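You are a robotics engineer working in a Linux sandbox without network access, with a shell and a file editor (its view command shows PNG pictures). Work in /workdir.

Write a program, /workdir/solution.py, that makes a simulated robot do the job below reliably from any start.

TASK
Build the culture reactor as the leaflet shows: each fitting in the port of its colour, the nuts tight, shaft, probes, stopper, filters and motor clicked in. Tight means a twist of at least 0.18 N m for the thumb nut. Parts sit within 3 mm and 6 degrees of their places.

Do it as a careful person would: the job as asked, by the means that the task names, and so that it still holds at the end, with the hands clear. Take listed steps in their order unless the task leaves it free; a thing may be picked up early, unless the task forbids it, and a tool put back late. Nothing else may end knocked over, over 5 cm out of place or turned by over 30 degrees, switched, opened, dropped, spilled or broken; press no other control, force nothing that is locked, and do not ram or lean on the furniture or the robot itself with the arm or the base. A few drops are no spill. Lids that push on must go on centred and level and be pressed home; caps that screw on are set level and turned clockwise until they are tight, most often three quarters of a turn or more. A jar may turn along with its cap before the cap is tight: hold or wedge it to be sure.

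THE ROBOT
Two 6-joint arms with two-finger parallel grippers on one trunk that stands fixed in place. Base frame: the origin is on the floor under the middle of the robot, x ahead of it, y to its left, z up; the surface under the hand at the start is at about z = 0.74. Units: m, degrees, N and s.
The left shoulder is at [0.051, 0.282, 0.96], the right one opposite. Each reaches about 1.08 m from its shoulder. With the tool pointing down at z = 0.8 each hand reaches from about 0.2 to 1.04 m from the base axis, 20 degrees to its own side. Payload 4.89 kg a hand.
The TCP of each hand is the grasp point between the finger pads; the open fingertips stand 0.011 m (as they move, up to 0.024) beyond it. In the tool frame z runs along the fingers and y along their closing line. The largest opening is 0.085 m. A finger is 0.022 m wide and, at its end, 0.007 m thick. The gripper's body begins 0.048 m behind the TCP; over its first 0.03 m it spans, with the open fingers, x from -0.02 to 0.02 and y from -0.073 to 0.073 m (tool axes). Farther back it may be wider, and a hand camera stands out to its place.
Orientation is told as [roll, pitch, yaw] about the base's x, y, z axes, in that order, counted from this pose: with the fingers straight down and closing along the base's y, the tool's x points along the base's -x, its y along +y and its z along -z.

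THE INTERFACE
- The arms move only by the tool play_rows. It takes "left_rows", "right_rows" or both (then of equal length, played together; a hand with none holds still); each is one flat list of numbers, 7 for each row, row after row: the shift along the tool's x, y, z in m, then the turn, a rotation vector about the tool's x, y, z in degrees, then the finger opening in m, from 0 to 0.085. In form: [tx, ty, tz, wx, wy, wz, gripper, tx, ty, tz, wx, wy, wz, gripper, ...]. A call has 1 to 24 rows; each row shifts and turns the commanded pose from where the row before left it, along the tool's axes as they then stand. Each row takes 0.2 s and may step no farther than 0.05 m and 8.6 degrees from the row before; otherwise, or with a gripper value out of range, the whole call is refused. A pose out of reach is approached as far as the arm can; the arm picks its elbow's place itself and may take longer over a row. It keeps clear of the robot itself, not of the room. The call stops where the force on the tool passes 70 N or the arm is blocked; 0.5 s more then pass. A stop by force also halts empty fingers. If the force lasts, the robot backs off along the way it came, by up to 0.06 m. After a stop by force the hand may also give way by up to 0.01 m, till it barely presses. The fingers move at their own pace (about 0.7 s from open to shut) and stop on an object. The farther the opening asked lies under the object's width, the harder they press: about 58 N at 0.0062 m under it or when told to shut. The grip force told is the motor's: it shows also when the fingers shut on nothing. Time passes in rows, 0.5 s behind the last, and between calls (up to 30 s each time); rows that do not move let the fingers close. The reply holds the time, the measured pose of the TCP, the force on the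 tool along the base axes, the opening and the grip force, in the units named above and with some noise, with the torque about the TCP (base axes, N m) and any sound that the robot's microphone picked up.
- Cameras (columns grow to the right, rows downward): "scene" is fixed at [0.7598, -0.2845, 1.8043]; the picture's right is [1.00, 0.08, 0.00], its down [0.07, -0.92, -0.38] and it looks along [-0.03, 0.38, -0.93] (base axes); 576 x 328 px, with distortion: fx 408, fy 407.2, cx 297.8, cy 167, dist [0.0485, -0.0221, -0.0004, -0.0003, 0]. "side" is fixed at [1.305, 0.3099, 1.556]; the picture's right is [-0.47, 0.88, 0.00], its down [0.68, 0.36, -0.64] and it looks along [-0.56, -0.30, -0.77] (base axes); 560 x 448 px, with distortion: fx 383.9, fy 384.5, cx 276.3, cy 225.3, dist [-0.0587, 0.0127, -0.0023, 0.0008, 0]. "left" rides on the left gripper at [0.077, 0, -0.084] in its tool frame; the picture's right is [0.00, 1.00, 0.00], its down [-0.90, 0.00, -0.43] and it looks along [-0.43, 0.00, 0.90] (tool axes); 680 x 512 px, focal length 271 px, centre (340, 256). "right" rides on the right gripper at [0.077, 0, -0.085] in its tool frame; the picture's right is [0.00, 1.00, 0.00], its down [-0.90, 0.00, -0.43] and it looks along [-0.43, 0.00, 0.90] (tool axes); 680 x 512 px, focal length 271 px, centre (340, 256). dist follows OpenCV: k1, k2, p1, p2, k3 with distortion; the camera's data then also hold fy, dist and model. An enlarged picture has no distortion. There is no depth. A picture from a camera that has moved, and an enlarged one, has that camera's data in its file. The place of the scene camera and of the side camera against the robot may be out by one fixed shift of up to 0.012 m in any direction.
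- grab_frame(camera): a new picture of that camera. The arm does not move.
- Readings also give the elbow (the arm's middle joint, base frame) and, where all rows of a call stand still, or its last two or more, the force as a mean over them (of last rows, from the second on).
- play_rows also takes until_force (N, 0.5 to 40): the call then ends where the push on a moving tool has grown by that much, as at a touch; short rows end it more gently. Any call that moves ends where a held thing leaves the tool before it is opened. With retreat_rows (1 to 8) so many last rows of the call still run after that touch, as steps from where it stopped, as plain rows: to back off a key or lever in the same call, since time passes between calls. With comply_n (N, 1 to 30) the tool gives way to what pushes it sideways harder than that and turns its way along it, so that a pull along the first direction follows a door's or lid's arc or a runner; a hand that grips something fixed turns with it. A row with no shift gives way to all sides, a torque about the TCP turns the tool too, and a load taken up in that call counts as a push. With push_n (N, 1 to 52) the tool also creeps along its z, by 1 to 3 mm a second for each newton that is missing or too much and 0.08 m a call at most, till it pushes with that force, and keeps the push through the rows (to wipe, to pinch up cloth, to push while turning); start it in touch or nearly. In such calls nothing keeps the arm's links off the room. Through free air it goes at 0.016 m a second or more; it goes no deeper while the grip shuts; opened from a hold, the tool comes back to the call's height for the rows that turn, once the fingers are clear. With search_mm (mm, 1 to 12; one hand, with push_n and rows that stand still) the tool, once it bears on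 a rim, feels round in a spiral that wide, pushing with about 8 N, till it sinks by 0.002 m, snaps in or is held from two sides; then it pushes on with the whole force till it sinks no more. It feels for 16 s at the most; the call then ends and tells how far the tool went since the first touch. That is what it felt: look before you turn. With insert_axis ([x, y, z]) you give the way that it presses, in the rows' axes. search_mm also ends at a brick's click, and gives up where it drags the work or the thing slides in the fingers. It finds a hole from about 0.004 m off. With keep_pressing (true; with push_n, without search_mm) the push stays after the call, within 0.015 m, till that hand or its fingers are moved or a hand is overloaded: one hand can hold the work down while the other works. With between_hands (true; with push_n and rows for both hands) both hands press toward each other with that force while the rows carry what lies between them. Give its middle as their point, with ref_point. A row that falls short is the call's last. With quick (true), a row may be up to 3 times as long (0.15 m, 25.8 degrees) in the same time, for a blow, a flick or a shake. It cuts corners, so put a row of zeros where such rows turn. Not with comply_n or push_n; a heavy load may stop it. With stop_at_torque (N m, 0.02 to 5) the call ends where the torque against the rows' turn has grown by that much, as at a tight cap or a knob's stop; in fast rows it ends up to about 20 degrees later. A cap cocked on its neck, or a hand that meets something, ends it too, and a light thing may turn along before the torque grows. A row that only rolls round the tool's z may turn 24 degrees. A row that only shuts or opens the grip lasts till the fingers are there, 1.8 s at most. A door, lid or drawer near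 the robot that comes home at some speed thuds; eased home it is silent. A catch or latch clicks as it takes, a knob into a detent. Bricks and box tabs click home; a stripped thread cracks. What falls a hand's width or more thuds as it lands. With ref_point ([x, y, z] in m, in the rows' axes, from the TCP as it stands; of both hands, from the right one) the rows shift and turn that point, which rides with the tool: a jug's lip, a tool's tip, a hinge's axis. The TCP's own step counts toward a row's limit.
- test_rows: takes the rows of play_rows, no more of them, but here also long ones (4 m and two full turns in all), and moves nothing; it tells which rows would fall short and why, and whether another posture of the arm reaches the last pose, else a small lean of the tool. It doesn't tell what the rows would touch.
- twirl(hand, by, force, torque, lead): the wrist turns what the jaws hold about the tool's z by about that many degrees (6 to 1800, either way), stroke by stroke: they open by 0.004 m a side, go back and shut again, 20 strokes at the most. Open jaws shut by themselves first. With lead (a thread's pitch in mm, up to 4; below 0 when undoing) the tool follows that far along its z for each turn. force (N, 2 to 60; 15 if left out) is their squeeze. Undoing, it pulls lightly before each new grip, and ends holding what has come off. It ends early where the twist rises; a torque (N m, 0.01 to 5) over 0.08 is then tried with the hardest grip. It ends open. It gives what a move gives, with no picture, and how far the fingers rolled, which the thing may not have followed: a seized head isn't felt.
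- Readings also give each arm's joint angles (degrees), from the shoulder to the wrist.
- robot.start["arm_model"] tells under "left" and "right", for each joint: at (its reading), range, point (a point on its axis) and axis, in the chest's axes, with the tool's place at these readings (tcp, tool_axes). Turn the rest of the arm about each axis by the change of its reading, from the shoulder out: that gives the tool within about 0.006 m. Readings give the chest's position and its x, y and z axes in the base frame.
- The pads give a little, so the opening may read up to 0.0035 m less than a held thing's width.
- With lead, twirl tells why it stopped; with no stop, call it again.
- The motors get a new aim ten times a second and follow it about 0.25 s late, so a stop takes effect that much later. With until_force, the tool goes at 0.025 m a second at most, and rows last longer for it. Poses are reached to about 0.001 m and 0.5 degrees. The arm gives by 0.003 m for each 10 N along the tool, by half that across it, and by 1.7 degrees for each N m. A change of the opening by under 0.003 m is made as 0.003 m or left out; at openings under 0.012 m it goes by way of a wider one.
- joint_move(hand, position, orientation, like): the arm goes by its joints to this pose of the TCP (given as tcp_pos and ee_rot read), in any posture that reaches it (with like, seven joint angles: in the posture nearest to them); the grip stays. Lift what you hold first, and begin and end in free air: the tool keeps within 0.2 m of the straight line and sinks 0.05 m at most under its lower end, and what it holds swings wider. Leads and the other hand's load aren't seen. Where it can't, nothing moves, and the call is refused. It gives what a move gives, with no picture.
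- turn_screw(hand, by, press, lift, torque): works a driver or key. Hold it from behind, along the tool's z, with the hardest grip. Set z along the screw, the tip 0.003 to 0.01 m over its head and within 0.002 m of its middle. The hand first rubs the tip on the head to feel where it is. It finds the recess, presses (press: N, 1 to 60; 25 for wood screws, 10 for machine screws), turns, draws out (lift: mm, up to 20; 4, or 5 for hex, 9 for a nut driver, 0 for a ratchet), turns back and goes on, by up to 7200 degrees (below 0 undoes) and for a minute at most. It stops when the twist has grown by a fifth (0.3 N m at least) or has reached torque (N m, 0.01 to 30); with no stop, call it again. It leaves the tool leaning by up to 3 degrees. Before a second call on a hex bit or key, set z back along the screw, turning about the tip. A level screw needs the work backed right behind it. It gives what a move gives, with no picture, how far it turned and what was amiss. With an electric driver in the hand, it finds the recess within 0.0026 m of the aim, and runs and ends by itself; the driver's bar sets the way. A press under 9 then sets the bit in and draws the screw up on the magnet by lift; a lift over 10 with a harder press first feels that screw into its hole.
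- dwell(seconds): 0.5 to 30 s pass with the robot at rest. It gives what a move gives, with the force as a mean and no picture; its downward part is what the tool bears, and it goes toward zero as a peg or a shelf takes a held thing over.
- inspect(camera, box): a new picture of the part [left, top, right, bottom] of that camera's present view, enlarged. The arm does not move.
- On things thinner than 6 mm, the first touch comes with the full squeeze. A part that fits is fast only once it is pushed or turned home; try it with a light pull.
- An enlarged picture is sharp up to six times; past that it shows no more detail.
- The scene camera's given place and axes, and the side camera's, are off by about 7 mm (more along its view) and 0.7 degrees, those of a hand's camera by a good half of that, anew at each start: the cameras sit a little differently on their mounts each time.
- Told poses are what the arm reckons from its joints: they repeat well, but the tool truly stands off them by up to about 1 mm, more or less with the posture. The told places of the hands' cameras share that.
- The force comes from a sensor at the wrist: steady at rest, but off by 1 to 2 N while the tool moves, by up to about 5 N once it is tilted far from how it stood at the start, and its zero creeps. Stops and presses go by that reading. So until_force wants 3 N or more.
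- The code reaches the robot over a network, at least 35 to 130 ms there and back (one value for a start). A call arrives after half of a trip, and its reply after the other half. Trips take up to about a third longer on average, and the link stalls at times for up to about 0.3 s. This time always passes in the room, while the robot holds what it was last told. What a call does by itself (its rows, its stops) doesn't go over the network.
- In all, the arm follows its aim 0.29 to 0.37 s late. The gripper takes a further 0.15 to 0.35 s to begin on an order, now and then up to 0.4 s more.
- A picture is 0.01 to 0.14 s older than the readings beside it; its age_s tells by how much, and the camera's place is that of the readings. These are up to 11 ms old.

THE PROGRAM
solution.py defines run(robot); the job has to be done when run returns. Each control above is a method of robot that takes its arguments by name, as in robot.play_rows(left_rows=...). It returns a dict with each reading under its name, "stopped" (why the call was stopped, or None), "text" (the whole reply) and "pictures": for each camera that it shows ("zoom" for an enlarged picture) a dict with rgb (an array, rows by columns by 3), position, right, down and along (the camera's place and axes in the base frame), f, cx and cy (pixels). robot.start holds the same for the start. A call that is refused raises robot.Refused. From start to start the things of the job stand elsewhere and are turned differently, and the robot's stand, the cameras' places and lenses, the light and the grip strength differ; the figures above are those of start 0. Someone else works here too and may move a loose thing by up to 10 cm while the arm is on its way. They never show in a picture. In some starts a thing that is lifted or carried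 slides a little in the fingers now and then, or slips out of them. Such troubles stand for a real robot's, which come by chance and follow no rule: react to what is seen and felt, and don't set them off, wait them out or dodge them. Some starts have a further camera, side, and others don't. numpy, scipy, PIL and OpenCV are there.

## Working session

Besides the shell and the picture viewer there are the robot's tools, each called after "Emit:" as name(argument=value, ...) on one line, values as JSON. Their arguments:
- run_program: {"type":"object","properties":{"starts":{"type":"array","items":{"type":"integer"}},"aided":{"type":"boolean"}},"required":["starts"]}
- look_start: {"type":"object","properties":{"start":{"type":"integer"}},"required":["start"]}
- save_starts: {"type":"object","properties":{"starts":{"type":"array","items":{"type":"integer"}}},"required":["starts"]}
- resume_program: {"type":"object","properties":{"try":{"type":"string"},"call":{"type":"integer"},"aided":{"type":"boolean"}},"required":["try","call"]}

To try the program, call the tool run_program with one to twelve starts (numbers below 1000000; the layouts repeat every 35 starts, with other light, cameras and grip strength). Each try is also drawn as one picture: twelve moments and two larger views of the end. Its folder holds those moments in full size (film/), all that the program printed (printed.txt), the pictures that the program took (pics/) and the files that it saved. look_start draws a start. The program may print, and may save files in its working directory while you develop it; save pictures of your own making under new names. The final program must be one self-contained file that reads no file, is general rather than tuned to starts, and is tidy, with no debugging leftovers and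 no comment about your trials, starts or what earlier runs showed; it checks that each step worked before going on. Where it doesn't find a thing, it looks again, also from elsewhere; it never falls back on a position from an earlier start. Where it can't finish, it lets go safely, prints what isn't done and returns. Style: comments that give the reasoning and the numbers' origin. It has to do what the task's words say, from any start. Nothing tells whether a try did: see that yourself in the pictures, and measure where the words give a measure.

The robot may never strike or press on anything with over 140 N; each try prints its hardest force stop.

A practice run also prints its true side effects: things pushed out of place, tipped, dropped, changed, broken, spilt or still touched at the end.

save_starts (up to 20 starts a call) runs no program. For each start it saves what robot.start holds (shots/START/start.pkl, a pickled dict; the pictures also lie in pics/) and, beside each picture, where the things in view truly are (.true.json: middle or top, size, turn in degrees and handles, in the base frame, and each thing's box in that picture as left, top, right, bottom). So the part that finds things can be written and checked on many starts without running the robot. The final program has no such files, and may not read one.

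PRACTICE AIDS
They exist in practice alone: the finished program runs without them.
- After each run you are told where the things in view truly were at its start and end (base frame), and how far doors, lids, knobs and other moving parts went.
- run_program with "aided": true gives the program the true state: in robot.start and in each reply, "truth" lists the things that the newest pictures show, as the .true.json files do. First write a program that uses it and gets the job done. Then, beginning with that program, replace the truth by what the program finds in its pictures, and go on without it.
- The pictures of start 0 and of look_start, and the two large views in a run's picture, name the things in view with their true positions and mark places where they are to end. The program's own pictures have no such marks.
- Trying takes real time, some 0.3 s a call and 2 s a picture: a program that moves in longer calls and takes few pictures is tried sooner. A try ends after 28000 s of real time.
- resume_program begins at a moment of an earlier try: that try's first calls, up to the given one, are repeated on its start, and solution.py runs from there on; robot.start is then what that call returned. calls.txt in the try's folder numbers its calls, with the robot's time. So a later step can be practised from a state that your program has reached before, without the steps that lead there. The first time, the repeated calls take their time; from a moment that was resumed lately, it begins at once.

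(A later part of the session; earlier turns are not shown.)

```bash
cd /workdir/dev; cat p7_job.py
```

```text
from p6_hand import *


# ---------------------------------------------------------------- the whole job

# Points of the bench that the left hand looks at, with its yaw and lean; the right hand's are mirrored.
SURVEY = ((0.62, 0.38, 0, -8), (0.98, 0.36, 0, 14), (0.92, 0.10, -30, 14), (0.68, 0.08, -90, -8),
          (0.42, 0.08, -150, -8), (0.40, 0.30, -150, -8))
NEAR = 0.805  # from this distance to the base's middle, the arm works all three studs with the fingers down
ATTEMPTS, SEARCHES = 8, 9  # how many tries and how many surveys of the bench one step may take
CLICKS = ('stirrer shaft', 'blanking stopper', 'temperature probe', 'oxygen probe', 'acidity probe', 'filter', 'motor')
FITTINGS = {'blanking stopper': ('black', 14), 'temperature probe': ('yellow', 60), 'oxygen probe': ('blue', 70),
            'acidity probe': ('red', 70), 'vent condenser': ('orange', 40), 'air pipe': ('green', 75)}  # port, stem

# The leaflet's steps: the part, what it goes on, and its Seat. The lower rings are let go early,
# where the palm is still clear of the shaft's top, and slide down the rest.
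STEPS = [('stirrer shaft', 'base', (0, 0, BEARING_FLOOR), 18, 0),
         ('steel impeller', 'stirrer shaft', (0, 0, 18), 103, 26),
         ('spacer sleeve', 'stirrer shaft', (0, 0, 37), 84, 14),
         ('plastic impeller', 'stirrer shaft', (0, 0, 57), 64, 0),
         ('head plate', 'base', (0, 0, VESSEL_TOP), 38, 0),
         *[('thumb nut', 'base', (*round_about(STUD_CIRCLE, a), VESSEL_TOP + PLATE_TOP), 16, 6) for a in STUD_ANGLES],
         ('drive coupling', 'stirrer shaft', (0, 0, 107), 14, 0),
         *[(name, 'head plate', (*round_about(PORT_CIRCLE, PORTS[port]), COLLAR_TOP - stem), stem, 0)
           for name, (port, stem) in FITTINGS.items()],
         ('filter', 'vent condenser', (0, 0, 77), 9, 0),
         ('filter', 'air pipe', (0, 0, 112), 9, 0),
         ('motor', 'head plate', (0, 0, 13), 29, 0)]


class Job:
    def __init__(self, robot):
        self.robot, self.world = robot, World()
        self.hands = [Hand(robot, side, self.world) for side in ('left', 'right')]
        self.base, self.builder = self.world.one('base'), None
        self.ready = False  # whether the base is within reach and measured
        self.surveys, self.fitted = 0, []

    def use(self, hand):
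        """Only one hand is over the bench at a time."""
        for other in self.hands:
            if other is not hand:
                other.park()
        return hand

    def on_bench(self):
        """The small parts that lie about."""
        return [t for t in self.world.things if t.kind and not t.carrier and t.name not in BIG
                and not any(hand.held is t for hand in self.hands)]

    # ---- finding things

    def survey(self):
        """Pictures of the whole bench from 0.48 m above it, each time from somewhat different places."""
        views, aside = [], 0.06 * heading(135 * self.surveys) * (self.surveys > 0)
        self.surveys += 1
        for hand in sorted(self.hands, key=lambda hand: hand is (self.builder or self.hands[0])):
            for x, y, yaw, lean in SURVEY:
                point = aside + (x, y * hand.sign, TABLE)
                T = viewpoint(point, yaw * hand.sign, lean, 8, 0.48 / math.cos(math.radians(lean + 8)))
                if hand.linkage.reaches(T):
                    self.use(hand).go(T, grip=OPEN)
                    hand.move(still=1)
                    views.append(hand.picture([140, 0, 540, 301]))  # the part that is clear of the fingers
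        return views

    def nearest_hand(self, point):
        """The building hand, whose camera is known best, unless the point is far from it."""
        return self.use(min(self.hands, key=lambda hand: flat_distance(point, hand.linkage.foot) - 0.1 * (hand is self.builder)))

    def find_lost(self):
        world = self.world
        for again in range(3):
            if not any(thing.lost for thing in world.things):
                break
            self.ready &= not self.base.lost
            for thing in self.on_bench():  # as a last resort: one part may have been taken for another
                thing.lost |= again == 2
            views = self.survey()
            find_big_things(views, world)
            if self.builder:  # the reactor hides much from afar
                for yaw in (0, 90, 180, 270):
                    with contextlib.suppress(Trouble):
                        views.append(self.use(self.builder).peer(self.base, self.base.middle, 0.17, 0.38, yaw, 25))
            found = find_small_parts(views, world, self.on_bench())
            log('survey', [(t.name[:5], mm(t.middle[:2])) for t in world.things[1:] if t.name in BIG], 'LOST' * any(t.lost for t in world.things), [t.name for t in world.things if t.lost], views)  # dev
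            for thing in found if self.builder else ():  # what has fallen may lie in any way
                with contextlib.suppress(Trouble):
                    self.nearest_hand(thing.middle).examine(thing)
            places = Plan(views).clutter([t for t in world.things[1:] if not t.lost], world.shelves())
            log('clutter', mm(places[:8]))  # dev
            for _ in range(4):
                lost = [thing for thing in world.things if thing.lost and thing.name not in BIG]
                if lost and places:
                    with contextlib.suppress(Trouble):
                        self.nearest_hand(places[0]).scrutinise(lost, places[0])
                    places = [place for place in places if np.linalg.norm((place - places[0]) * (1, 1, 0.3)) > 0.02]

    def take_stock(self):
        for hand in self.hands:
            hand.rise(CRUISE + 0.01 - hand.aim[2, 3])
        self.find_lost()
        rack = self.world.one('rack')
        self.builder = min(self.hands, key=lambda hand: max(flat_distance(self.base.middle, hand.linkage.foot),
                                                            flat_distance(rack.middle, hand.linkage.foot) - 0.06))

    def measure_base(self, yaws):
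        """Measures the base; from several sides, also how the camera sits on its mount."""
        hand, (seen, others) = self.use(self.builder), self.world.whole(self.base)
        top = apply(seen.T, (0, 0, VESSEL_TOP * MM))
        outward = bearing(top - hand.linkage.foot)
        views = [hand.peer(self.base, top, 0.1, distance, outward + yaw, slant)
                 for yaw, (distance, slant) in zip(yaws, itertools.cycle([(0.19, 25), (0.28, 10)]))]
        seen.T = best_poses(seen, spins(seen.T, range(-12, 13, 2)), views, others, shift_grid(0.015, 1.5 * MM), 1.5 * MM)[0]
        if agreement(seen, views, others, tolerance=1.5 * MM)[0][0] < PRESENT:
            hand.miss(self.base, 'the base is not where it was')
        arms = [hand] if len(views) > 2 else []
        refine({seen: freedom(3 * MM, yaw=2)}, views, others, (2 * MM, *FINE, 0.3 * MM), arms)
        log('base', mm(seen.T[:3, 3]), '%.2f' % bearing(seen.T[:, 0]), dm(self.base.T, seen.T), 'agree %.2f %.2f' % (agreement(seen, views, others)[0][0], agreement(seen, views, others, tolerance=1.5 * MM)[0][0]), dm(np.eye(4), hand.camera_fix), *[(seen, v) for v in views])  # dev
        hand.calibrated |= bool(arms)
        self.world.move(self.base, seen.T)

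    # ---- making room

    def space(self, points, ignore):
        """How far each place on the bench is from the nearest thing or from the edge."""
        skins = np.concatenate([thing.skin[::3, :2] for thing in self.world.apart_from(*ignore)])
        return np.minimum(KDTree(skins).query(points[:, :2])[0], self.world.inside_bench(points) - 0.005)

    def free_spots(self, thing, ignore=()):
        """Places on the bench within reach of the building arm, those that are roomy and near the part first."""
        grid = np.mgrid[0.3:1:0.015, -0.5:0.6:0.015].reshape(2, -1).T
        grid = grid[[0.4 < flat_distance(point, self.builder.linkage.foot) < 0.89 for point in grid]]
        room = self.space(grid, [thing, *ignore]) - thing.shape.ball[1]
        merit = np.minimum(room, 0.08) - 0.1 * np.linalg.norm(grid - thing.middle[:2], axis=1)
        spots = []
        for k in np.argsort(-merit):
            if room[k] > 0.006 and all(flat_distance(grid[k], spot) > 0.05 for spot in spots):
                spots.append(grid[k])
        return spots[:16]

    def rack_seat(self, thing):
        return Seat(self.world.one('rack'), rack_place(thing.name), RACK_TOP - RACK_FLOOR)

    def placings(self, hand, thing, grasp, spot, new=lambda T: True):
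        """The seats in which the hand can set the part down with that grasp: first standing, then lying."""
        kind, opening = thing.kind, thing.kind.width + RELEASE
        if spot is None:
            if hand.puts(thing, grasp, self.rack_seat(thing)) is not None:
                yield self.rack_seat(thing)
            return
        rests = [np.eye(4)] if kind.stands else []
        if not kind.period or thing.tilt > 155:  # turned so that the fingers' closing line is level
            rests += list(spins(poses_on((0, 0, 0), kind, kind.rests[:1])[0], np.array([90, 270]) - bearing(grasp[:3, 1])))
        for rest in rests:
            frames = np.array([standing(*spot, yaw=yaw) @ rest for yaw in ALL_ROUND])
            for frame in hand.stances(frames[list(map(new, frames))], grasp, opening, HOVER, thing):
                yield Seat(None, frame)
                if rest[2, 2] > 0.9 and not kind.keyed:
                    break

    def relocation(self, thing, suits, spots):
        """A hand, a grasp and a seat that suits, on one of the spots; the spot None is the part's hole in the rack."""
        def way(T):
            return tuple(np.round(3 * T[:3, 1 if thing.kind.keyed else 2]))
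        takes = {}
        for hand in self.hands:  # with the fingers as nearly straight down as may be, a few for each lean
            every = sorted(hand.takes(thing), key=lambda grasp: round((thing.T @ grasp)[2, 2], 2))
            leans = itertools.groupby(every, lambda grasp: round(grasp[2, 2], 2))
            takes[hand] = [grasp for _, same in leans for grasp in itertools.islice(same, 2 if thing.kind.keyed else 3)]
        for spot in spots:
            tried = set()
            for hand in sorted(self.hands, key=lambda hand: hand is not self.builder):
                for grasp in takes[hand]:
                    for seat in self.placings(hand, thing, grasp, spot, lambda T: way(T) not in tried):
                        if way(seat.T) not in tried and suits(seat.T):
                            return hand, grasp, seat
                        tried.add(way(seat.T))
        return None

    def resting_spots(self, thing):
        return [None] * (thing.name in RACK and not thing.carrier) + self.free_spots(thing)

    def relocate(self, thing, suits, spots=None):
        """Sets the part down in a pose that suits, if there is a way to."""
        view = None
        for _ in range(3):  # the plan is made again once the hand that is to take the part has measured it
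            found = self.relocation(thing, suits, spots or self.resting_spots(thing))
            if not found:
                return False
            hand, grasp, seat = found
            if view and view.arm is hand:
                break
            view = self.use(hand).examine(thing)
        log('relocate', thing.name, hand.side, mm(seat.T[:2, 3]), 'lean %.0f' % angle(-grasp[:3, 2], UP), 'tilt %.0f to %.0f' % (thing.tilt, angle(seat.T[:3, 2], UP)))  # dev
        hand.pick(thing, grasp, view)
        hand.release(seat, hand.place(seat))
        return True

    def put_down(self, hand):
        """Puts the held part back in the rack or on a free spot, in any way that its grasp allows."""
        thing = hand.held
        seats = (seat for spot in self.resting_spots(thing) for seat in self.placings(hand, thing, inverse(hand.hold), spot))
        seat = next(seats, None)
        if seat is None:
            raise Trouble(f'there is nowhere to put the {thing.name} down')
        log('put down', thing.name, mm(seat.T[:3, 3]))  # dev
        self.use(hand).release(seat, hand.place(seat))

    def clear_away(self, things, points):
        """Moves the things to where they are well away from all the points."""
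        tree = KDTree(points[:, :2])
        for thing in things:
            if not self.relocate(thing, lambda T: tree.query(thing.moved(T).skin[:, :2])[0].min() > 0.04):
                raise Trouble(f'the {thing.name} cannot be moved out of the way')

    def make_room(self, thing, suits):
        """Clears the spot with the fewest small parts on it, of those to which the part could then be moved."""
        small = [t for t in self.on_bench() if t is not thing]
        everything, radius = self.world.things, thing.shape.ball[1]

        def blockers(spot):
            return [t for t in small if flat_distance(t.middle, spot) < radius + t.shape.ball[1] + 0.01]
        for spot in sorted(self.free_spots(thing, small), key=lambda spot: len(blockers(spot))):
            self.world.things = self.world.apart_from(*blockers(spot))
            found = self.relocation(thing, suits, [spot])
            self.world.things = everything
            if found:
                self.clear_away(blockers(spot), shift_grid(radius, 0.01) + (*spot, 0))
                return self.relocate(thing, suits, [spot])
        return False

    def could(self, thing, seat, steepest):
        """A test of whether the building hand could take the part to the seat from a given pose."""
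        def test(T):
            before, thing.T = thing.T, T
            grasp = self.builder.plan(thing, seat, steepest)
            thing.T = before
            return grasp is not None
        return test

    def draw_base_near(self):
        """Finds the shortest slide that brings the base within reach, clears its way and slides it."""
        base, foot, options = self.base, self.builder.linkage.foot, []
        if flat_distance(base.middle, foot) < NEAR + 0.012 or self.world.one('head plate').carrier:
            return
        things = [t for t in self.world.apart_from(base) if not t.carrier]
        skins = [apply(inverse(base.T), t.skin[::3])[:, :2] for t in things]
        for shift in shift_grid(0.22, 0.01):
            if NEAR - 0.04 < flat_distance(base.middle + shift, foot) < NEAR:
                way = np.linspace(0.2, 1, 5)[:, None, None] * (shift @ base.T[:3, :3])[:2]
                blockers = [t for t, skin in zip(things, skins) if within(skin - way, base.shape.box[:, :2], 0.012).any()]
                if all(t.kind for t in blockers):
                    options.append((np.linalg.norm(shift) + 0.05 * len(blockers), shift, blockers))
        if not options:
            raise Trouble('there is no room to bring the base within reach')
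        _, shift, blockers = min(options, key=lambda option: option[0])
        log('draw', mm(shift), [t.name for t in blockers])  # dev
        self.clear_away(blockers, np.concatenate([base.skin + k * shift for k in (0.5, 1)]))
        self.measure_base([0])
        self.builder.drag(base, shift)

    def draw_plate_near(self, plate):
        """Pulls the plate, which no hand can lift from where it lies, as far toward an arm as its way is clear."""
        hand = min(self.hands, key=lambda hand: flat_distance(plate.middle, hand.linkage.foot))
        far = flat_distance(plate.middle, hand.linkage.foot)
        self.use(hand).examine(plate)
        for shift in sorted(shift_grid(0.1, 0.02), key=lambda shift: flat_distance(plate.middle + shift, hand.linkage.foot)):
            if flat_distance(plate.middle + shift, hand.linkage.foot) > far - 0.02:
                return
            way = raised(line(plate.T, shifted(plate.T, shift)), 0.01)
            if self.world.room(plate.shape, way, [plate]).min() > 0.01 and hand.pull(plate, shift):
                log('pulled', mm(shift))  # dev
                raise Trouble('the head plate had to be pulled nearer')

    def push_clear(self, thing):
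        """Pushes a part that lies awkwardly toward where there is more room and an arm is nearer."""
        shifts = np.array([length * heading(way) for way in range(0, 360, 15) for length in (0.03, 0.06, 0.09, 0.13, 0.17)])
        ends = thing.middle + shifts
        far = np.min([np.linalg.norm((ends - hand.linkage.foot)[:, :2], axis=1) for hand in self.hands], 0)
        merit = np.minimum(self.space(ends, [thing]), 0.08) - 0.15 * np.linalg.norm(shifts, axis=1) - np.maximum(far - 0.87, 0) / 2
        hindered = min(self.world.room(thing.shape, raised(thing.T[None], 3 * MM), [thing])[0], 0) - 2 * MM
        for k in np.argsort(-merit)[:60]:
            way = raised(line(thing.T, shifted(thing.T, shifts[k])), 3 * MM)
            if self.world.inside_bench(ends[k]) > 0.05 and self.world.room(thing.shape, way, [thing]).min() > hindered:
                for hand in self.hands:
                    if self.use(hand).shove(thing, shifts[k]):
                        hand.examine(thing)
                        return True
        return False

    # ---- building

    def fetch(self, thing, seat):
        """Gets the part into the building hand, in a grasp that serves for the seat."""
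        hand = self.builder
        direct = self.could(thing, seat, thing.kind.lean)
        for _ in range(6):
            if direct(thing.T):
                view = self.use(hand).examine(thing)
                grasp = hand.plan(thing, seat, thing.kind.lean)
                if grasp is not None:
                    log('pick', thing.name, 'lean %.0f' % angle(-grasp[:3, 2], UP), mm(grasp[:3, 3]))  # dev
                    return hand.pick(thing, grasp, view)
            if self.relocate(thing, direct) or self.make_room(thing, direct):
                continue
            if thing.kind.keyed:
                self.draw_plate_near(thing)
            # Failing that, it is first laid so that it can be stood up from there.
            stand = self.rack_seat(thing) if thing.name in RACK else Seat(None, standing(*self.free_spots(thing)[0]))
            if thing.tilt >= 25 and self.relocate(thing, self.could(thing, stand, 60)):
                continue
            if thing.kind.keyed or thing.carrier or not self.push_clear(thing):
                break
        for hand in self.hands:
            hand.shunned.clear()
        raise Trouble(f'there is no way to bring the {thing.name} to its place')

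    def fit_in(self, thing, seat):
        """Takes the step up from wherever it stands: the part loose, in the hand, or in its seat."""
        hand = self.builder
        if thing.carrier is seat.host:
            thing.T = seat.T
        else:
            if hand.held is not thing:
                self.fetch(thing, seat)
            spin = self.use(hand).place(seat)
            if thing.name in CLICKS and not hand.clicked() and angle(hand.aim[:3, 2], -UP) < 8:
                hand.push(28)  # with much more it would slide in the fingers
                log('  push', hand.force, hand.heard)  # dev
            hand.release(seat, spin)
        if thing.name in CLICKS and not hand.clicked():
            self.use(hand).press(thing)
        if thing.name == 'thumb nut':
            self.use(hand).tighten(thing)
        self.use(hand).confirm(thing, seat)
        # What has twice borne more than any push fit takes, and sits right, is home even if no click was heard.
        if thing.name in CLICKS and not hand.clicked() and hand.pressed.count(thing) < 2:
            raise Trouble(f'the {thing.name} did not click')
        self.fitted.append(thing)

    def choose(self, name):
        """The part of that name to go on with: one already under way, else the nearest."""
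        parts = [t for t in self.world.named(name) if t not in self.fitted and not t.lost]
        if not parts:
            raise Trouble(f'the {name} cannot be found')
        return min(parts, key=lambda t: (t is not self.builder.held, t not in self.world.laden(self.base),
                                         flat_distance(t.middle, self.builder.linkage.foot)))

    def step(self, name, host, at, depth, short):
        seat, surveys = Seat(self.world.one(host), pose(np.array(at) * MM), depth, short), self.surveys
        self.builder.heard = ''
        for attempt in range(ATTEMPTS):
            if self.surveys >= surveys + SEARCHES:
                break
            try:
                for thing in self.world.named(name):  # what slipped right over its seat may have dropped in
                    if thing.lost and flat_distance(thing.T[:3, 3], seat.mouth) < 0.015 and not thing.kind.keyed:
                        thing.T, thing.carrier = seat.T, seat.host
                self.find_lost()
                for hand in self.hands:  # a part in the hand gets one more try as it is held
                    if hand.held and (hand is not self.builder or hand.held.name != name or attempt % 2 == 0):
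                        self.put_down(hand)
                if not self.ready or attempt == 3:
                    self.draw_base_near()
                    self.measure_base([0, 80, 150, -150, -80])
                    self.ready = True
                return self.fit_in(self.choose(name), seat)
            except Exception as trouble:  # whatever it was, a new look and another attempt beat stopping half way
                print(f'{name}, attempt {attempt + 1}: {trouble}')
                log('TROUBLE', trouble, *[__import__('traceback').format_exc()[-600:]] * (not isinstance(trouble, Trouble)))  # dev
        raise Trouble(f'the {name} could not be fitted')

    def stand_back(self):
        """Leaves the hands empty and clear of the bench."""
        for hand in self.hands:
            for _ in range(3):
                with contextlib.suppress(Trouble):
                    if hand.held:
                        self.put_down(hand)
                    hand.park()

    def stages(self):  # dev
        return [self.take_stock, *[functools.partial(self.step, *step) for step in STEPS]]  # dev


def run(robot):
    job = Job(robot)
    try:
        job.take_stock()
        for step in STEPS:
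            job.step(*step)
        print('The reactor is built.')
    except Trouble as trouble:
        print(f'Stopped: {trouble}. Not fitted:', ', '.join(step[0] for step in STEPS[len(job.fitted):]))
    job.stand_back()
```

```bash
cd /workdir/dev; cat p6_hand.py
```

```text
from p5_survey import *


# ---------------------------------------------------------------- handling one part

PAD = 11 * MM  # half a finger's width
ALL_ROUND = range(0, 360, 10)
LEANS = (0, 12, 22, 30, 38, 45, 52, 60, 75, 90, 105, 120)  # between the fingers and the part's axis
SLACK, RELEASE = 9 * MM, 7 * MM  # how much wider than the part the fingers are when they come and when they leave
HOVER = 30 * MM  # how high over its seat's mouth a part waits while it is looked at
FINE = (1.2 * MM, 0.6 * MM, 0.3 * MM)  # distances over which edges are sought in close pictures
TWIST = 0.18  # N m: what the task calls tight
PRESENT = 0.3  # least agreement of a part that is really there; a bare bench gives about 0.1
CLEAR = 0.45  # below this, a part that is there may still lie otherwise than thought


class Seat:
    """Where a part belongs: its pose in the host's frame (no host: the bench), how far it slides in, and how
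    far short of the end the hand lets go of it."""

    def __init__(self, host, local, depth=0, short=0):
        self.host, self.local, self.depth, self.short = host, local, depth * MM, short * MM

    @property
    def T(self):
        return self.host.T @ self.local if self.host else self.local

    @property
    def mouth(self):
        return self.T[:3, 3] + self.depth * UP


def grasps(thing, steepest):
    """Poses of the hand in the part's frame, those most nearly along its axis first, and the part's frames to
    try them in: all round if it stands, else those that have the hand more or less on top."""
    kind, lows, flip = thing.kind, thing.kind.lows, np.eye(4)
    lying = 25 < thing.tilt < 155
    frames = spins(thing.T, bearing(-thing.T[2, :3]) + np.array([0, -8, 8, -15, 15, -22, 22, -30, 30]) if lying else ALL_ROUND)
    if thing.tilt >= 155:  # on its head, it is taken from the other end
        lows, flip = [5 * MM], pose(kind.length * UP, turn((0, 1, 0), 180))
    closed, floor = hand_shape(round(kind.width / MM) + 1), thing.foot[2] + 2 * MM
    floor += 1.5 * MM * (floor > TABLE + 6 * MM)  # other tops are less well known than the bench
    for lean, low in itertools.product(LEANS, lows):
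        sin, cos = math.sin(math.radians(lean)), abs(math.cos(math.radians(lean)))
        # How far the pads' leading corner passes the axis. On a lying part the tips have to stay off the bench,
        # and a shallow grasp lets the hand roll toward one finger.
        passes = [PAD * cos + 12 * MM * sin]
        if lying:
            spare = apply(frames[0], (12 * MM * sin, 0, low + PAD * sin))[2] - floor
            spare -= PAD * abs(math.cos(math.radians(lean - thing.tilt + 90)))
            deepest = passes[0] + min(spare, 0) / math.sin(math.radians(thing.tilt))
            passes = [deepest, 4 * MM] if deepest > 5.5 * MM else [deepest] if deepest > 2 * MM else []
        for beyond, axes in itertools.product(passes, [hand_axes(180, -lean), hand_axes(0, lean)][:2 if lean else 1]):
            grasp = flip @ pose((beyond - PAD * cos, 0, low + PAD * sin) - tip_length(kind.width) * axes[:, 2], axes)
            if angle(grasp[:3, 2], -UP) < steepest + 1 and closed.distance(apply(inverse(grasp), kind.shape.skin), MM).min() > 0:
                yield frames, grasp


def way_out(thing):
    """How far a part must be lifted straight up: 40 mm off the bench, and 125 out of a hole and past its neighbours."""
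    return 0.125 if thing.name in RACK and thing.tilt < 25 or thing.T[2, 3] > TABLE + 0.04 else 0.04


class Hand(Arm):
    def __init__(self, *basics):
        super().__init__(*basics)
        self.shunned = []  # poses in which the hand failed to take a part
        self.pressed = []  # the parts that it has pressed on

    # ---- choosing grasps

    def stances(self, frames, grasp, opening, rise, thing, point=None, least=TIGHT):
        """Those of the part's frames in which the hand can take up the grasp and rise from it, best first:
        with more room, a free sight of the point, and less turning of the wrist."""
        if not len(frames):
            return
        poses = frames @ grasp
        joints, able = self.linkage.joints(poses)
        able &= self.linkage.joints(raised(poses, rise))[1] & (poses[:, 2, 2] < -0.45)
        for T in self.shunned:
            able &= (np.abs(poses - T)[:, :3] > [0.25, 0.25, 0.25, 0.01]).any((1, 2))
        if not able.any():
            return
        frames, poses, joints = frames[able], poses[able], joints[able]
        room = self.room(poses, opening, [thing])
        merit = np.minimum(room, 8 * MM) - 0.5 * MM * np.abs(joints[:, 5] - self.linkage.joints(self.aim)[0][0, 5])
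        merit -= 1 * MM * (np.abs(joints[:, 5]) > 2.7) + 1 * MM * (joints[:, 2] < 0.35)  # near the joints' ends
        if point is not None:
            merit += 3 * MM * self.sees(raised(poses, rise), point, [thing])
        for k in np.argsort(-merit):
            if room[k] > least and self.open_above(poses[k], opening, [thing], least):
                yield frames[k]

    def stance(self, *conditions, **more):
        return next(self.stances(*conditions, **more), None)

    def takes(self, thing, steepest=180):
        """The grasps in which the hand can take the part from where it is."""
        for frames, grasp in grasps(thing, steepest):
            starts = self.stances(frames, grasp, thing.kind.width + SLACK, way_out(thing), thing, thing.middle)
            for frame in itertools.islice(starts, None if thing.kind.keyed else 1):
                yield inverse(thing.T) @ frame @ grasp

    def puts(self, thing, grasp, seat, least=TIGHT):
        """The part's frame at the seat in which the hand can best let go of it, or None."""
        frames = spins(raised(seat.T, seat.short), [0] if thing.kind.keyed else ALL_ROUND)
        rise = seat.depth - seat.short + HOVER
        return self.stance(frames, grasp, thing.kind.width + RELEASE, rise, thing, seat.mouth, least)

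    def plan(self, thing, seat, steepest):
        """A grasp that serves both where the part is and at the seat, or None."""
        return next((grasp for grasp in self.takes(thing, steepest) if self.puts(thing, grasp, seat) is not None), None)

    # ---- taking a part

    def miss(self, thing, why):
        """Gives up on the part's place, and on that of the rack or holder that it stood in."""
        thing.lost = True
        if thing.carrier and not thing.carrier.kind and thing.carrier.name != 'base':
            thing.carrier.lost = True
        raise Trouble(why)

    def fit(self, thing, views, poses, reach):
        """Fits a part that rests somewhere to close pictures, and gives it with its agreement. It may lean a little
        where it stands in a hole."""
        others = self.world.apart_from(thing)
        seen = fit_part(thing.name, poses, views, others, reach)[0]
        refine({seen: freedom(2 * MM, 0.2 * MM, 3, 0.7 if thing.carrier else 0)}, views, others, FINE)
        return seen, agreement(seen, views[-1:], others)[0][0]

    def accept(self, thing, seen, score, view):
        log('fit', thing.name, mm(seen.middle), 'by', mm(seen.middle - thing.middle), 'tilt %.1f' % seen.tilt, 'agree %.2f' % score, (seen, view))  # dev
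        if score < PRESENT:
            self.miss(thing, f'the {thing.name} is not where it was')
        thing.T = seen.T

    def examine(self, thing):
        """Measures the part from above, and gives the picture. End-on, a rod looks much like the hole that it
        stands in, so it is seen from a slant."""
        radius, kind = thing.shape.ball[1], thing.kind
        view = self.peer(thing, thing.middle, radius + 14 * MM, radius + 0.16, slant=30 if thing.carrier else 10)
        yaws = (-4, 0, 4) if kind.keyed or thing.tilt > 5 else range(0, kind.period or 1, 15)
        poses = [pose(thing.middle, turn(UP, yaw)) @ pose(-thing.middle) @ thing.T for yaw in yaws]
        seen, score = self.fit(thing, [view], poses, (6 if thing.carrier else 12) * MM)
        if not thing.carrier and not kind.keyed:  # from close by, it may plainly rest in another way than thought
            other, better = self.fit(thing, [view], poses_on(thing.foot, kind, kind.rests), 12 * MM)
            log('  rests %.2f %.2f' % (score, better), 'differ %.0f' % angle(other.T[:3, 2], seen.T[:3, 2]))  # dev
            if better > score + 0.04:
                seen, score = other, better
            if PRESENT / 2 < score < CLEAR and self.scrutinise([thing], thing.foot):
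                return view
        self.accept(thing, seen, score, view)
        return view

    def scrutinise(self, things, place):
        """Looks at the place from three sides for any of the parts, resting or else leaning in any way on what
        is there. Tells whether it found one."""
        others, yaw = self.world.apart_from(*things), bearing(place - self.linkage.foot)
        reach = max(22 * MM, *[thing.kind.length / 2 + 8 * MM for thing in things])
        radius = reach + max(thing.shape.ball[1] for thing in things)
        views = [self.peer(things[0], place + 0.015 * UP, radius, 0.15 + radius, yaw + aside, 25) for aside in (0, 110, -110)]
        levels = [shelf[0, 2] for shelf in self.world.shelves() if abs(shelf[0, 2] - place[2]) < 0.05
                  and cv2.pointPolygonTest(cv2.convexHull(shelf[:, :2].astype(np.float32)), place[:2], True) > -reach]
        best = 0, None, None
        for leaning in (False, True):
            for thing, z in itertools.product({t.name: t for t in things}.values(), levels):
                tilts = range(8, 180, 8 if thing.shape.ball[1] > 0.03 else 16) if leaning else thing.kind.rests
                seen = fit_part(thing.name, poses_on((*place[:2], z), thing.kind, tilts), views, others, reach, leaning)
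                refine({seen: freedom(1 * MM, 1 * MM * leaning, 3, 3 * leaning)}, views, others, FINE)
                # Each picture may be out by a millimetre, as the camera's place on its mount is.
                scores, lengths = zip(*[agreement(seen, [view], others, shift_grid(MM, MM / 3)) for view in views])
                score = np.max(scores, 1) @ lengths / max(sum(lengths), 5 * seen.shape.ball[1])
                log('  scrutiny', thing.name, leaning, mm(seen.middle), 'tilt %.0f agree %.2f' % (seen.tilt, score), mm(lengths))  # dev
                best = max(best, (score - 0.03 * leaning, thing, seen), key=lambda trial: trial[0])
            if best[0] > CLEAR + 0.1:
                break
        score, thing, seen = best
        log('scrutinised', mm(place), '%.2f' % score, *[(seen, view) for view in views if seen])  # dev
        if score > CLEAR - 0.05:
            thing.T, thing.carrier, thing.lost = seen.T, None, False
        return score > CLEAR - 0.05

    def close_on(self, thing):
        self.move(grip=0, still=2)
        if abs(self.opening - thing.kind.width + 1 * MM) > 2 * MM:  # the pads give by about a millimetre
            log('  opening', mm(self.opening))  # dev
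            self.move(grip=thing.kind.width + SLACK, still=1)
            self.rise(0.04)
            self.miss(thing, f'the fingers did not close on the {thing.name} as they should')

    def pick(self, thing, grasp, view):
        kind = thing.kind
        self.shunned.append(thing.T @ grasp)
        self.go(raised(thing.T @ grasp, 0.04), grip=kind.width + SLACK)
        views = [view, self.look(thing.middle, thing.shape.ball[1] + 6 * MM)]
        self.accept(thing, *self.fit(thing, views, [thing.T], 3 * MM), views[1])
        if any(self.steer(raised(thing.T @ grasp, height), until_force=7) for height in (12 * MM, 0)):
            self.rise(0.04)
            self.miss(thing, f'the fingers met something on their way to the {thing.name}')
        self.close_on(thing)
        log('grip', mm(self.opening), dm(thing.T @ grasp, self.at), self.force)  # dev
        # The pads centre the part between them and lay its axis along their faces.
        hold = inverse(self.at) @ thing.T
        square = Rotation.align_vectors([hold[:3, 2] * (1, 0, 1)], [hold[:3, 2]])[0].as_matrix()
        rotation = square @ hold[:3, :3]
        self.hold = pose(apply(hold, kind.touched) * (1, 0, 1) - rotation @ kind.touched, rotation)
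        self.held, self.heard, thing.carrier = thing, '', None
        self.shunned.clear()
        self.rise(way_out(thing))

    # ---- putting it in

    def study_hold(self):
        """Measures how the part sits in the fingers. One picture tells little of its distance from the camera, so
        the part is taken to be near where it was gripped, unless it has plainly slid or swung: tells which."""
        thing, others, kind = self.held, self.world.apart_from(self.held), self.held.kind
        view = self.look(thing.middle, thing.shape.ball[1] + 8 * MM)
        (x, y, z), pivot = self.at[:3, :3].T, apply(thing.T, kind.touched)
        across = np.cross(y, thing.T[:3, 2])

        def best(T, shifts, tolerance):
            """The larger a change, the more clearly it has to show: by 0.005 for each degree or mm."""
            way = np.linalg.norm(apply(T, kind.touched) + shifts - pivot, axis=1) / MM
            scores = agreement(thing.moved(T), [view], others, shifts, tolerance)[0]
            scores -= 0.005 * (angle(T[:3, 2], thing.T[:3, 2]) + way)
            return scores.max(), shifted(T, shifts[scores.argmax()])

        def fitted(T, slide, swing):
            trial = thing.moved(T)
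            columns = [[*shift, 0, 0, 0] for shift in (slide * x, 0.4 * MM * y, slide * z)]
            columns += [[*np.cross(w, trial.middle - pivot), *w] for w in np.radians([swing * y, swing * across, 3 * T[:3, 2]])]
            refine({trial: np.array(columns).T}, [view], others, FINE)
            return best(trial.T, np.zeros((1, 3)), 0.4 * MM)
        step = math.degrees(1.4 * MM / thing.shape.ball[1])
        slides = shift_grid(0.01, 0.8 * MM, x, z)
        spun = spins(thing.T, np.arange(-24, 25, round(2 * step)) if kind.period else [0])
        if kind.keyed:  # too many turns to try each with every swing
            spun = [thing.T, max(spun, key=lambda T: best(T, slides, 1.2 * MM)[0])]
        trials = [best(pose(pivot, turn(y, swing) @ turn(across, roll)) @ pose(-pivot) @ T, slides, 0.6 * MM)
                  for swing in np.arange(-16, 16, step) for roll in (-step, 0, step) for T in spun]
        slid = max((fitted(T, 2 * MM, 4) for _, T in sorted(trials, key=lambda trial: -trial[0])[:8]), key=lambda fit: fit[0])
        kept = fitted(thing.T, 0.4 * MM, 1.5)
        changed = slid[0] > kept[0] + 0.06
        log('hold', '%.2f' % kept[0], dm(thing.T, kept[1]), 'SLID' if changed else 'slid', '%.2f' % slid[0], dm(thing.T, slid[1]), (thing.moved((slid if changed else kept)[1]), view))  # dev
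        thing.T = (slid if changed else kept)[1]
        self.hold = inverse(self.at) @ thing.T
        return changed

    def sight(self, seat):
        """Corrects the host's place by what shows round the mouth of the seat, from the posture in which the
        part goes in; the arm's own errors are then the same in the picture and in the move."""
        host, others = self.world.whole(seat.host)
        view = self.look(seat.mouth, max(0.028, 1.3 * self.held.shape.box[1, 0]))
        refine({host: freedom(1.5 * MM, yaw=0.3)}, [view], others, (2 * MM, *FINE))
        score, length = agreement(host, [view], others)
        log('sight', host.name, dm(seat.host.T, host.T), 'agree %.2f of %.0f' % (score[0], length / MM), (host, view))  # dev
        if score[0] > PRESENT:
            self.world.move(seat.host, host.T)
        elif length > 0.03:  # with less than that in view, the picture tells nothing either way
            self.world.one('rack' if seat.host.name == 'rack' else 'base').lost = True
            raise Trouble(f'the {host.name} is not where it was')

    def place(self, seat):
        """Takes the held part to the seat and slides it in as far as a light push goes. Gives its turn there."""
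        thing = self.held

        def above(height):
            return raised(seat.T @ spin @ inverse(self.hold), height)

        def gap():
            return thing.T[2, 3] - seat.T[2, 3] - seat.short
        for _ in range(2):
            frame = self.puts(thing, inverse(self.hold), seat, least=0.5 * MM)
            if frame is None:
                raise Trouble(f'the {thing.name} cannot be put in as it is held')
            spin = inverse(raised(seat.T, seat.short)) @ frame
            self.go(above(seat.depth + HOVER))
            if not self.study_hold():
                break
        if seat.host:
            self.sight(seat)
        self.heard = ''
        for height in (seat.depth + 12 * MM, seat.depth + 3 * MM, seat.short - 2.5 * MM):
            stopped = self.steer(above(height), until_force=6)
            log('  down', mm(height), dm(above(0), self.at), self.force, stopped and 'STOP', self.heard)  # dev
            if stopped:
                break
        if seat.host and gap() > 4 * MM:
            self.push(8, search_mm=3.5)
            log('  SEARCH', dm(above(0), self.at), self.force, self.heard)  # dev
        if gap() > 4 * MM and not self.clicked():
            self.rise(seat.depth - seat.short + HOVER - gap())
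            raise Trouble(f'the {thing.name} did not go in')
        return spin

    def push(self, newtons, path=(), **options):
        """Pushes straight down, then eases off: the arm gives by 0.3 mm a newton, so its aim is that much too deep."""
        down = [float(value) for value in -self.aim[2, :3]]
        if not self.play(path, still=0 if len(path) else 8, push_n=newtons, insert_axis=down, **options):
            log('    pushed', self.force)  # dev
            self.aim = raised(self.at, -0.3 * MM * newtons)
            self.play([self.at])

    def release(self, seat, spin):
        thing, self.held = self.held, None
        self.move(grip=thing.kind.width + RELEASE, still=1)
        thing.T, thing.carrier = seat.T @ spin, seat.host
        self.rise(0.045)

    def clicked(self):
        return 'snap' in self.heard or 'click' in self.heard

    def press(self, thing):
        """Presses on the part's top with shut fingertips, harder each time, till it clicks. Push fits take up
        to 45 N by the task's description."""
        grasp = pose((0, 0, thing.kind.length + tip_length(0)), FINGERS_DOWN)
        frame = self.stance(spins(thing.T, ALL_ROUND), grasp, 0, 0.02, thing)
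        if frame is None:
            raise Trouble(f'the top of the {thing.name} cannot be reached')
        top = frame @ grasp
        self.go(raised(top, 0.02), grip=0)
        self.steer(raised(top, 8 * MM))
        if not self.steer(raised(top, -5 * MM), until_force=5):
            self.rise(0.04)
            self.miss(thing, f'the top of the {thing.name} was not felt')
        log('  touch', dm(top, self.at), self.force, self.heard)  # dev
        for newtons in (20, 35, 50):
            if not self.clicked():
                self.push(newtons)
                log('  press', newtons, dm(top, self.at), self.force, self.heard)  # dev
        self.pressed.append(thing)
        self.rise(0.03)
        self.move(grip=thing.kind.width + RELEASE, still=1)

    def confirm(self, thing, seat):
        """Makes sure by a picture, if need be by a second one from the side, that the part sits in its seat."""
        top, radius = apply(thing.T, (0, 0, thing.kind.length - 8 * MM)), max(0.025, 1.2 * thing.shape.box[1, 0])
        others = self.world.apart_from(thing)
        shifts = np.arange(-2 * MM, seat.depth + 2 * MM, 0.5 * MM)[:, None] * UP
        poses, views = spins(thing.T, range(0, thing.kind.period % 360 or 1, 10)), [self.look(top, radius)]
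        for second in (False, True):
            if second:
                views.append(self.peer(thing, top, radius, 0.16, bearing(-self.aim[:3, 0]) + 90, slant=30))
            seen = thing.moved(best_poses(thing, poses, views, others, shifts, 0.6 * MM)[0])
            refine({seen: freedom(0.5 * MM, 1 * MM, 2, 0.5)}, views, others, FINE)
            there, high = agreement(seen, views, others)[0][0] > PRESENT, seen.T[2, 3] - seat.T[2, 3]
            log('confirm', thing.name, mm(seen.T[:3, 3] - seat.T[:3, 3]), 'agree %.2f' % agreement(seen, views, others)[0][0], (seen, views[-1]))  # dev
            if there and high < 2.5 * MM:
                return
        if there:
            thing.T, thing.carrier = seen.T, None
            raise Trouble(f'the {thing.name} sits {high / MM:.0f} mm too high')
        thing.lost = True
        raise Trouble(f'the {thing.name} is not in its seat')

    # ---- the nuts, and things that have to be slid

    def tighten(self, nut):
        """Screws the nut down in strokes of the wrist, with the tool's axis on the stud."""
        grasp = pose((0, 0, 7 * MM + tip_length(nut.kind.width)), FINGERS_DOWN)
        opening = nut.kind.width + 8 * MM
        start = nut.T @ grasp
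        roll = math.degrees(self.linkage.joints(start)[0][0, 5])
        sweep = spins(start, roll + np.arange(-156, 157, 12))  # clockwise, from one end of the joint to the other
        clear = self.linkage.joints(sweep)[1] & (self.room(sweep, opening, [nut, nut.carrier]) > TIGHT)
        runs = [list(run) for free, run in itertools.groupby(range(len(sweep)), lambda k: clear[k]) if free]
        sweep = sweep[max(runs, key=len, default=[])]
        if len(sweep) < 5:
            raise Trouble('there is no room to turn the thumb nut')
        self.go(raised(sweep[0], 0.025), grip=opening)
        if any(self.steer(raised(sweep[0], height), until_force=7) for height in (12 * MM, 0)):
            self.rise(0.04)
            raise Trouble('the fingers met something on their way to the thumb nut')
        sweep = spins(self.aim, 12 * np.arange(len(sweep)))

        def reached():
            return np.abs(sweep[:, :3, 0] - self.aim[:3, 0]).sum(1).argmin()
        # Fast strokes run it down till it drags on the gasket. From there it is turned step by step, till the
        # twist has twice read half as much again as what counts as tight.
        snug, proofs = False, 0
        for _ in range(math.ceil(9 * 360 / 12 / (len(sweep) - 1))):  # the thread is 6 turns long
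            idle = self.torque[2]
            self.close_on(nut)
            snug = snug or self.play(sweep[1:], degrees=23.9, stop_at_torque=0.1)
            twists = []  # dev
            for T in sweep[reached() + 1:]:
                self.move([T], degrees=23.9, still=3)
                proofs += self.torque[2] - idle > 1.5 * TWIST
                twists.append('%.2f' % (self.torque[2] - idle))  # dev
                if proofs == 2:
                    break
            log('  stroke', len(sweep), mm(self.opening), dm(nut.T @ grasp, self.at)[0], *twists)  # dev
            self.move(grip=opening, still=1)
            if proofs == 2:
                break
            self.move(sweep[:reached()][::-1], degrees=23.9, still=2)
        self.rise(0.04)
        if proofs < 2:
            raise Trouble('the thumb nut did not get tight')

    def drag(self, base, shift):
        """Slides the base over the bench by its vessel's wall, at its leading side so that it does not swing round."""
        wall, opening = (VESSEL_OUTSIDE + VESSEL_INSIDE) / 2 * MM, 22 * MM
        grips = [(frame, pose((wall, 0, VESSEL_TOP * MM), hand_axes(yaw))) for frame in spins(base.T, ALL_ROUND) for yaw in (90, -90)]
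        for frame, grasp in sorted(grips, key=lambda grip: -grip[0][:3, 0] @ shift):
            ends = (frame, None), (shifted(frame, shift), base)
            if all(self.stance(end[None], grasp, opening, 0.04, ignore) is not None for end, ignore in ends):
                break
        else:
            raise Trouble('the base cannot be gripped')
        self.go(raised(frame @ grasp, 0.04), grip=opening)
        if any(self.steer(raised(frame @ grasp, height), until_force=7) for height in (0.026, 0)):
            self.rise(0.04)
            self.miss(base, 'the fingers met something on their way to the base')
        self.move(grip=0, still=2)
        before = self.at[:3, 3]
        self.play([shifted(self.aim, shift)], step=0.005, until_force=35)  # it slides at about 13 N
        log('drag', mm(shift), mm(self.at[:3, 3] - before), mm(self.opening), self.force)  # dev
        self.world.move(base, shifted(base.T, (self.at[:3, 3] - before) * (1, 1, 0)))
        self.aim = self.at
        self.move(grip=opening, still=3)
        self.rise(0.04)

    def pull(self, plate, shift):
        """Slides the head plate over the bench with shut fingertips pressed on its leading edge, which is some
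        60 mm nearer than its boss. Tells whether there was a way to."""
        edge = apply(plate.T, PLATE_TOP * MM * UP) + 0.056 * unit(shift)
        for lean, side in itertools.product(LEANS[:8], (1, -1)):
            axes = hand_axes(90 - 90 * side, lean * side)
            grasp = pose(PAD * math.sin(math.radians(lean)) * UP - tip_length(0) * axes[:, 2], axes)
            for frame in self.stances(spins(pose(edge), ALL_ROUND), grasp, 0, 0.02, plate):
                path = line(frame @ grasp, shifted(frame @ grasp, shift))
                if self.linkage.reaches(path) and self.room(path, 0, [plate]).min() > TIGHT and self.open_above(path[-1], 0, [plate]):
                    self.go(raised(frame @ grasp, 0.02), grip=0)
                    self.steer(raised(frame @ grasp, 8 * MM))
                    self.steer(raised(frame @ grasp, -3 * MM), until_force=5)
                    self.push(12, [shifted(self.aim, shift)], step=0.005)  # four times the plate's weight
                    self.rise(0.03)
                    plate.lost = True
                    return True
        return False

    def shove(self, thing, shift):
        """Pushes a part that cannot be gripped where it lies: with a finger's flat back, or with both fingers
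        a little apart, so that it stays before them. Tells whether there was a way to."""
        way, opening = unit(shift), min(thing.kind.width / 3, 9 * MM)
        ahead = thing.skin - thing.middle
        behind = -(ahead @ way)[np.abs(np.cross(ahead, way)[:, 2]) < 14 * MM].min()
        slants = sorted(itertools.product((0, 20, -20, 40, -40), (0, 20, -20, 35, -35)), key=lambda slant: math.hypot(*slant))
        for (lean, roll), back in itertools.product(slants, (0.018, 0.032)):
            drop = PAD * math.sin(math.radians(abs(lean))) + (7.5 * MM + opening / 2) * math.sin(math.radians(abs(roll)))
            tip = thing.foot - (behind + back) * way + (drop + 4 * MM) * UP
            axes = [hand_axes(bearing(way) + yaw, lean, roll) for yaw in (0, 180, 90, 270)]
            starts = np.array([pose(tip - tip_length(opening) * R[:, 2], R) for R in axes])
            starts = starts[self.linkage.joints(starts)[1]]
            for start in starts[self.room(starts, opening) > TIGHT] if len(starts) else ():
                path = line(start, shifted(start, shift + (back - PAD) * way))
                if (self.linkage.reaches(path) and self.room(path, opening, [thing]).min() > TIGHT
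                        and self.open_above(start, opening) and self.open_above(path[-1], opening, [thing])):
                    self.go(raised(start, 0.04), grip=opening)
                    if not self.steer(start, until_force=7):
                        self.play(path, step=0.005, until_force=7)
                    log('shoved', thing.name, mm(shift), lean, roll, dm(start, self.at)[0])  # dev
                    thing.T = shifted(thing.T, max((self.at - start)[:3, 3] @ way - back + PAD, 0) * way)
                    self.play([shifted(self.aim, -4 * MM * way)])
                    self.rise(0.04)
                    return True
        return False
```

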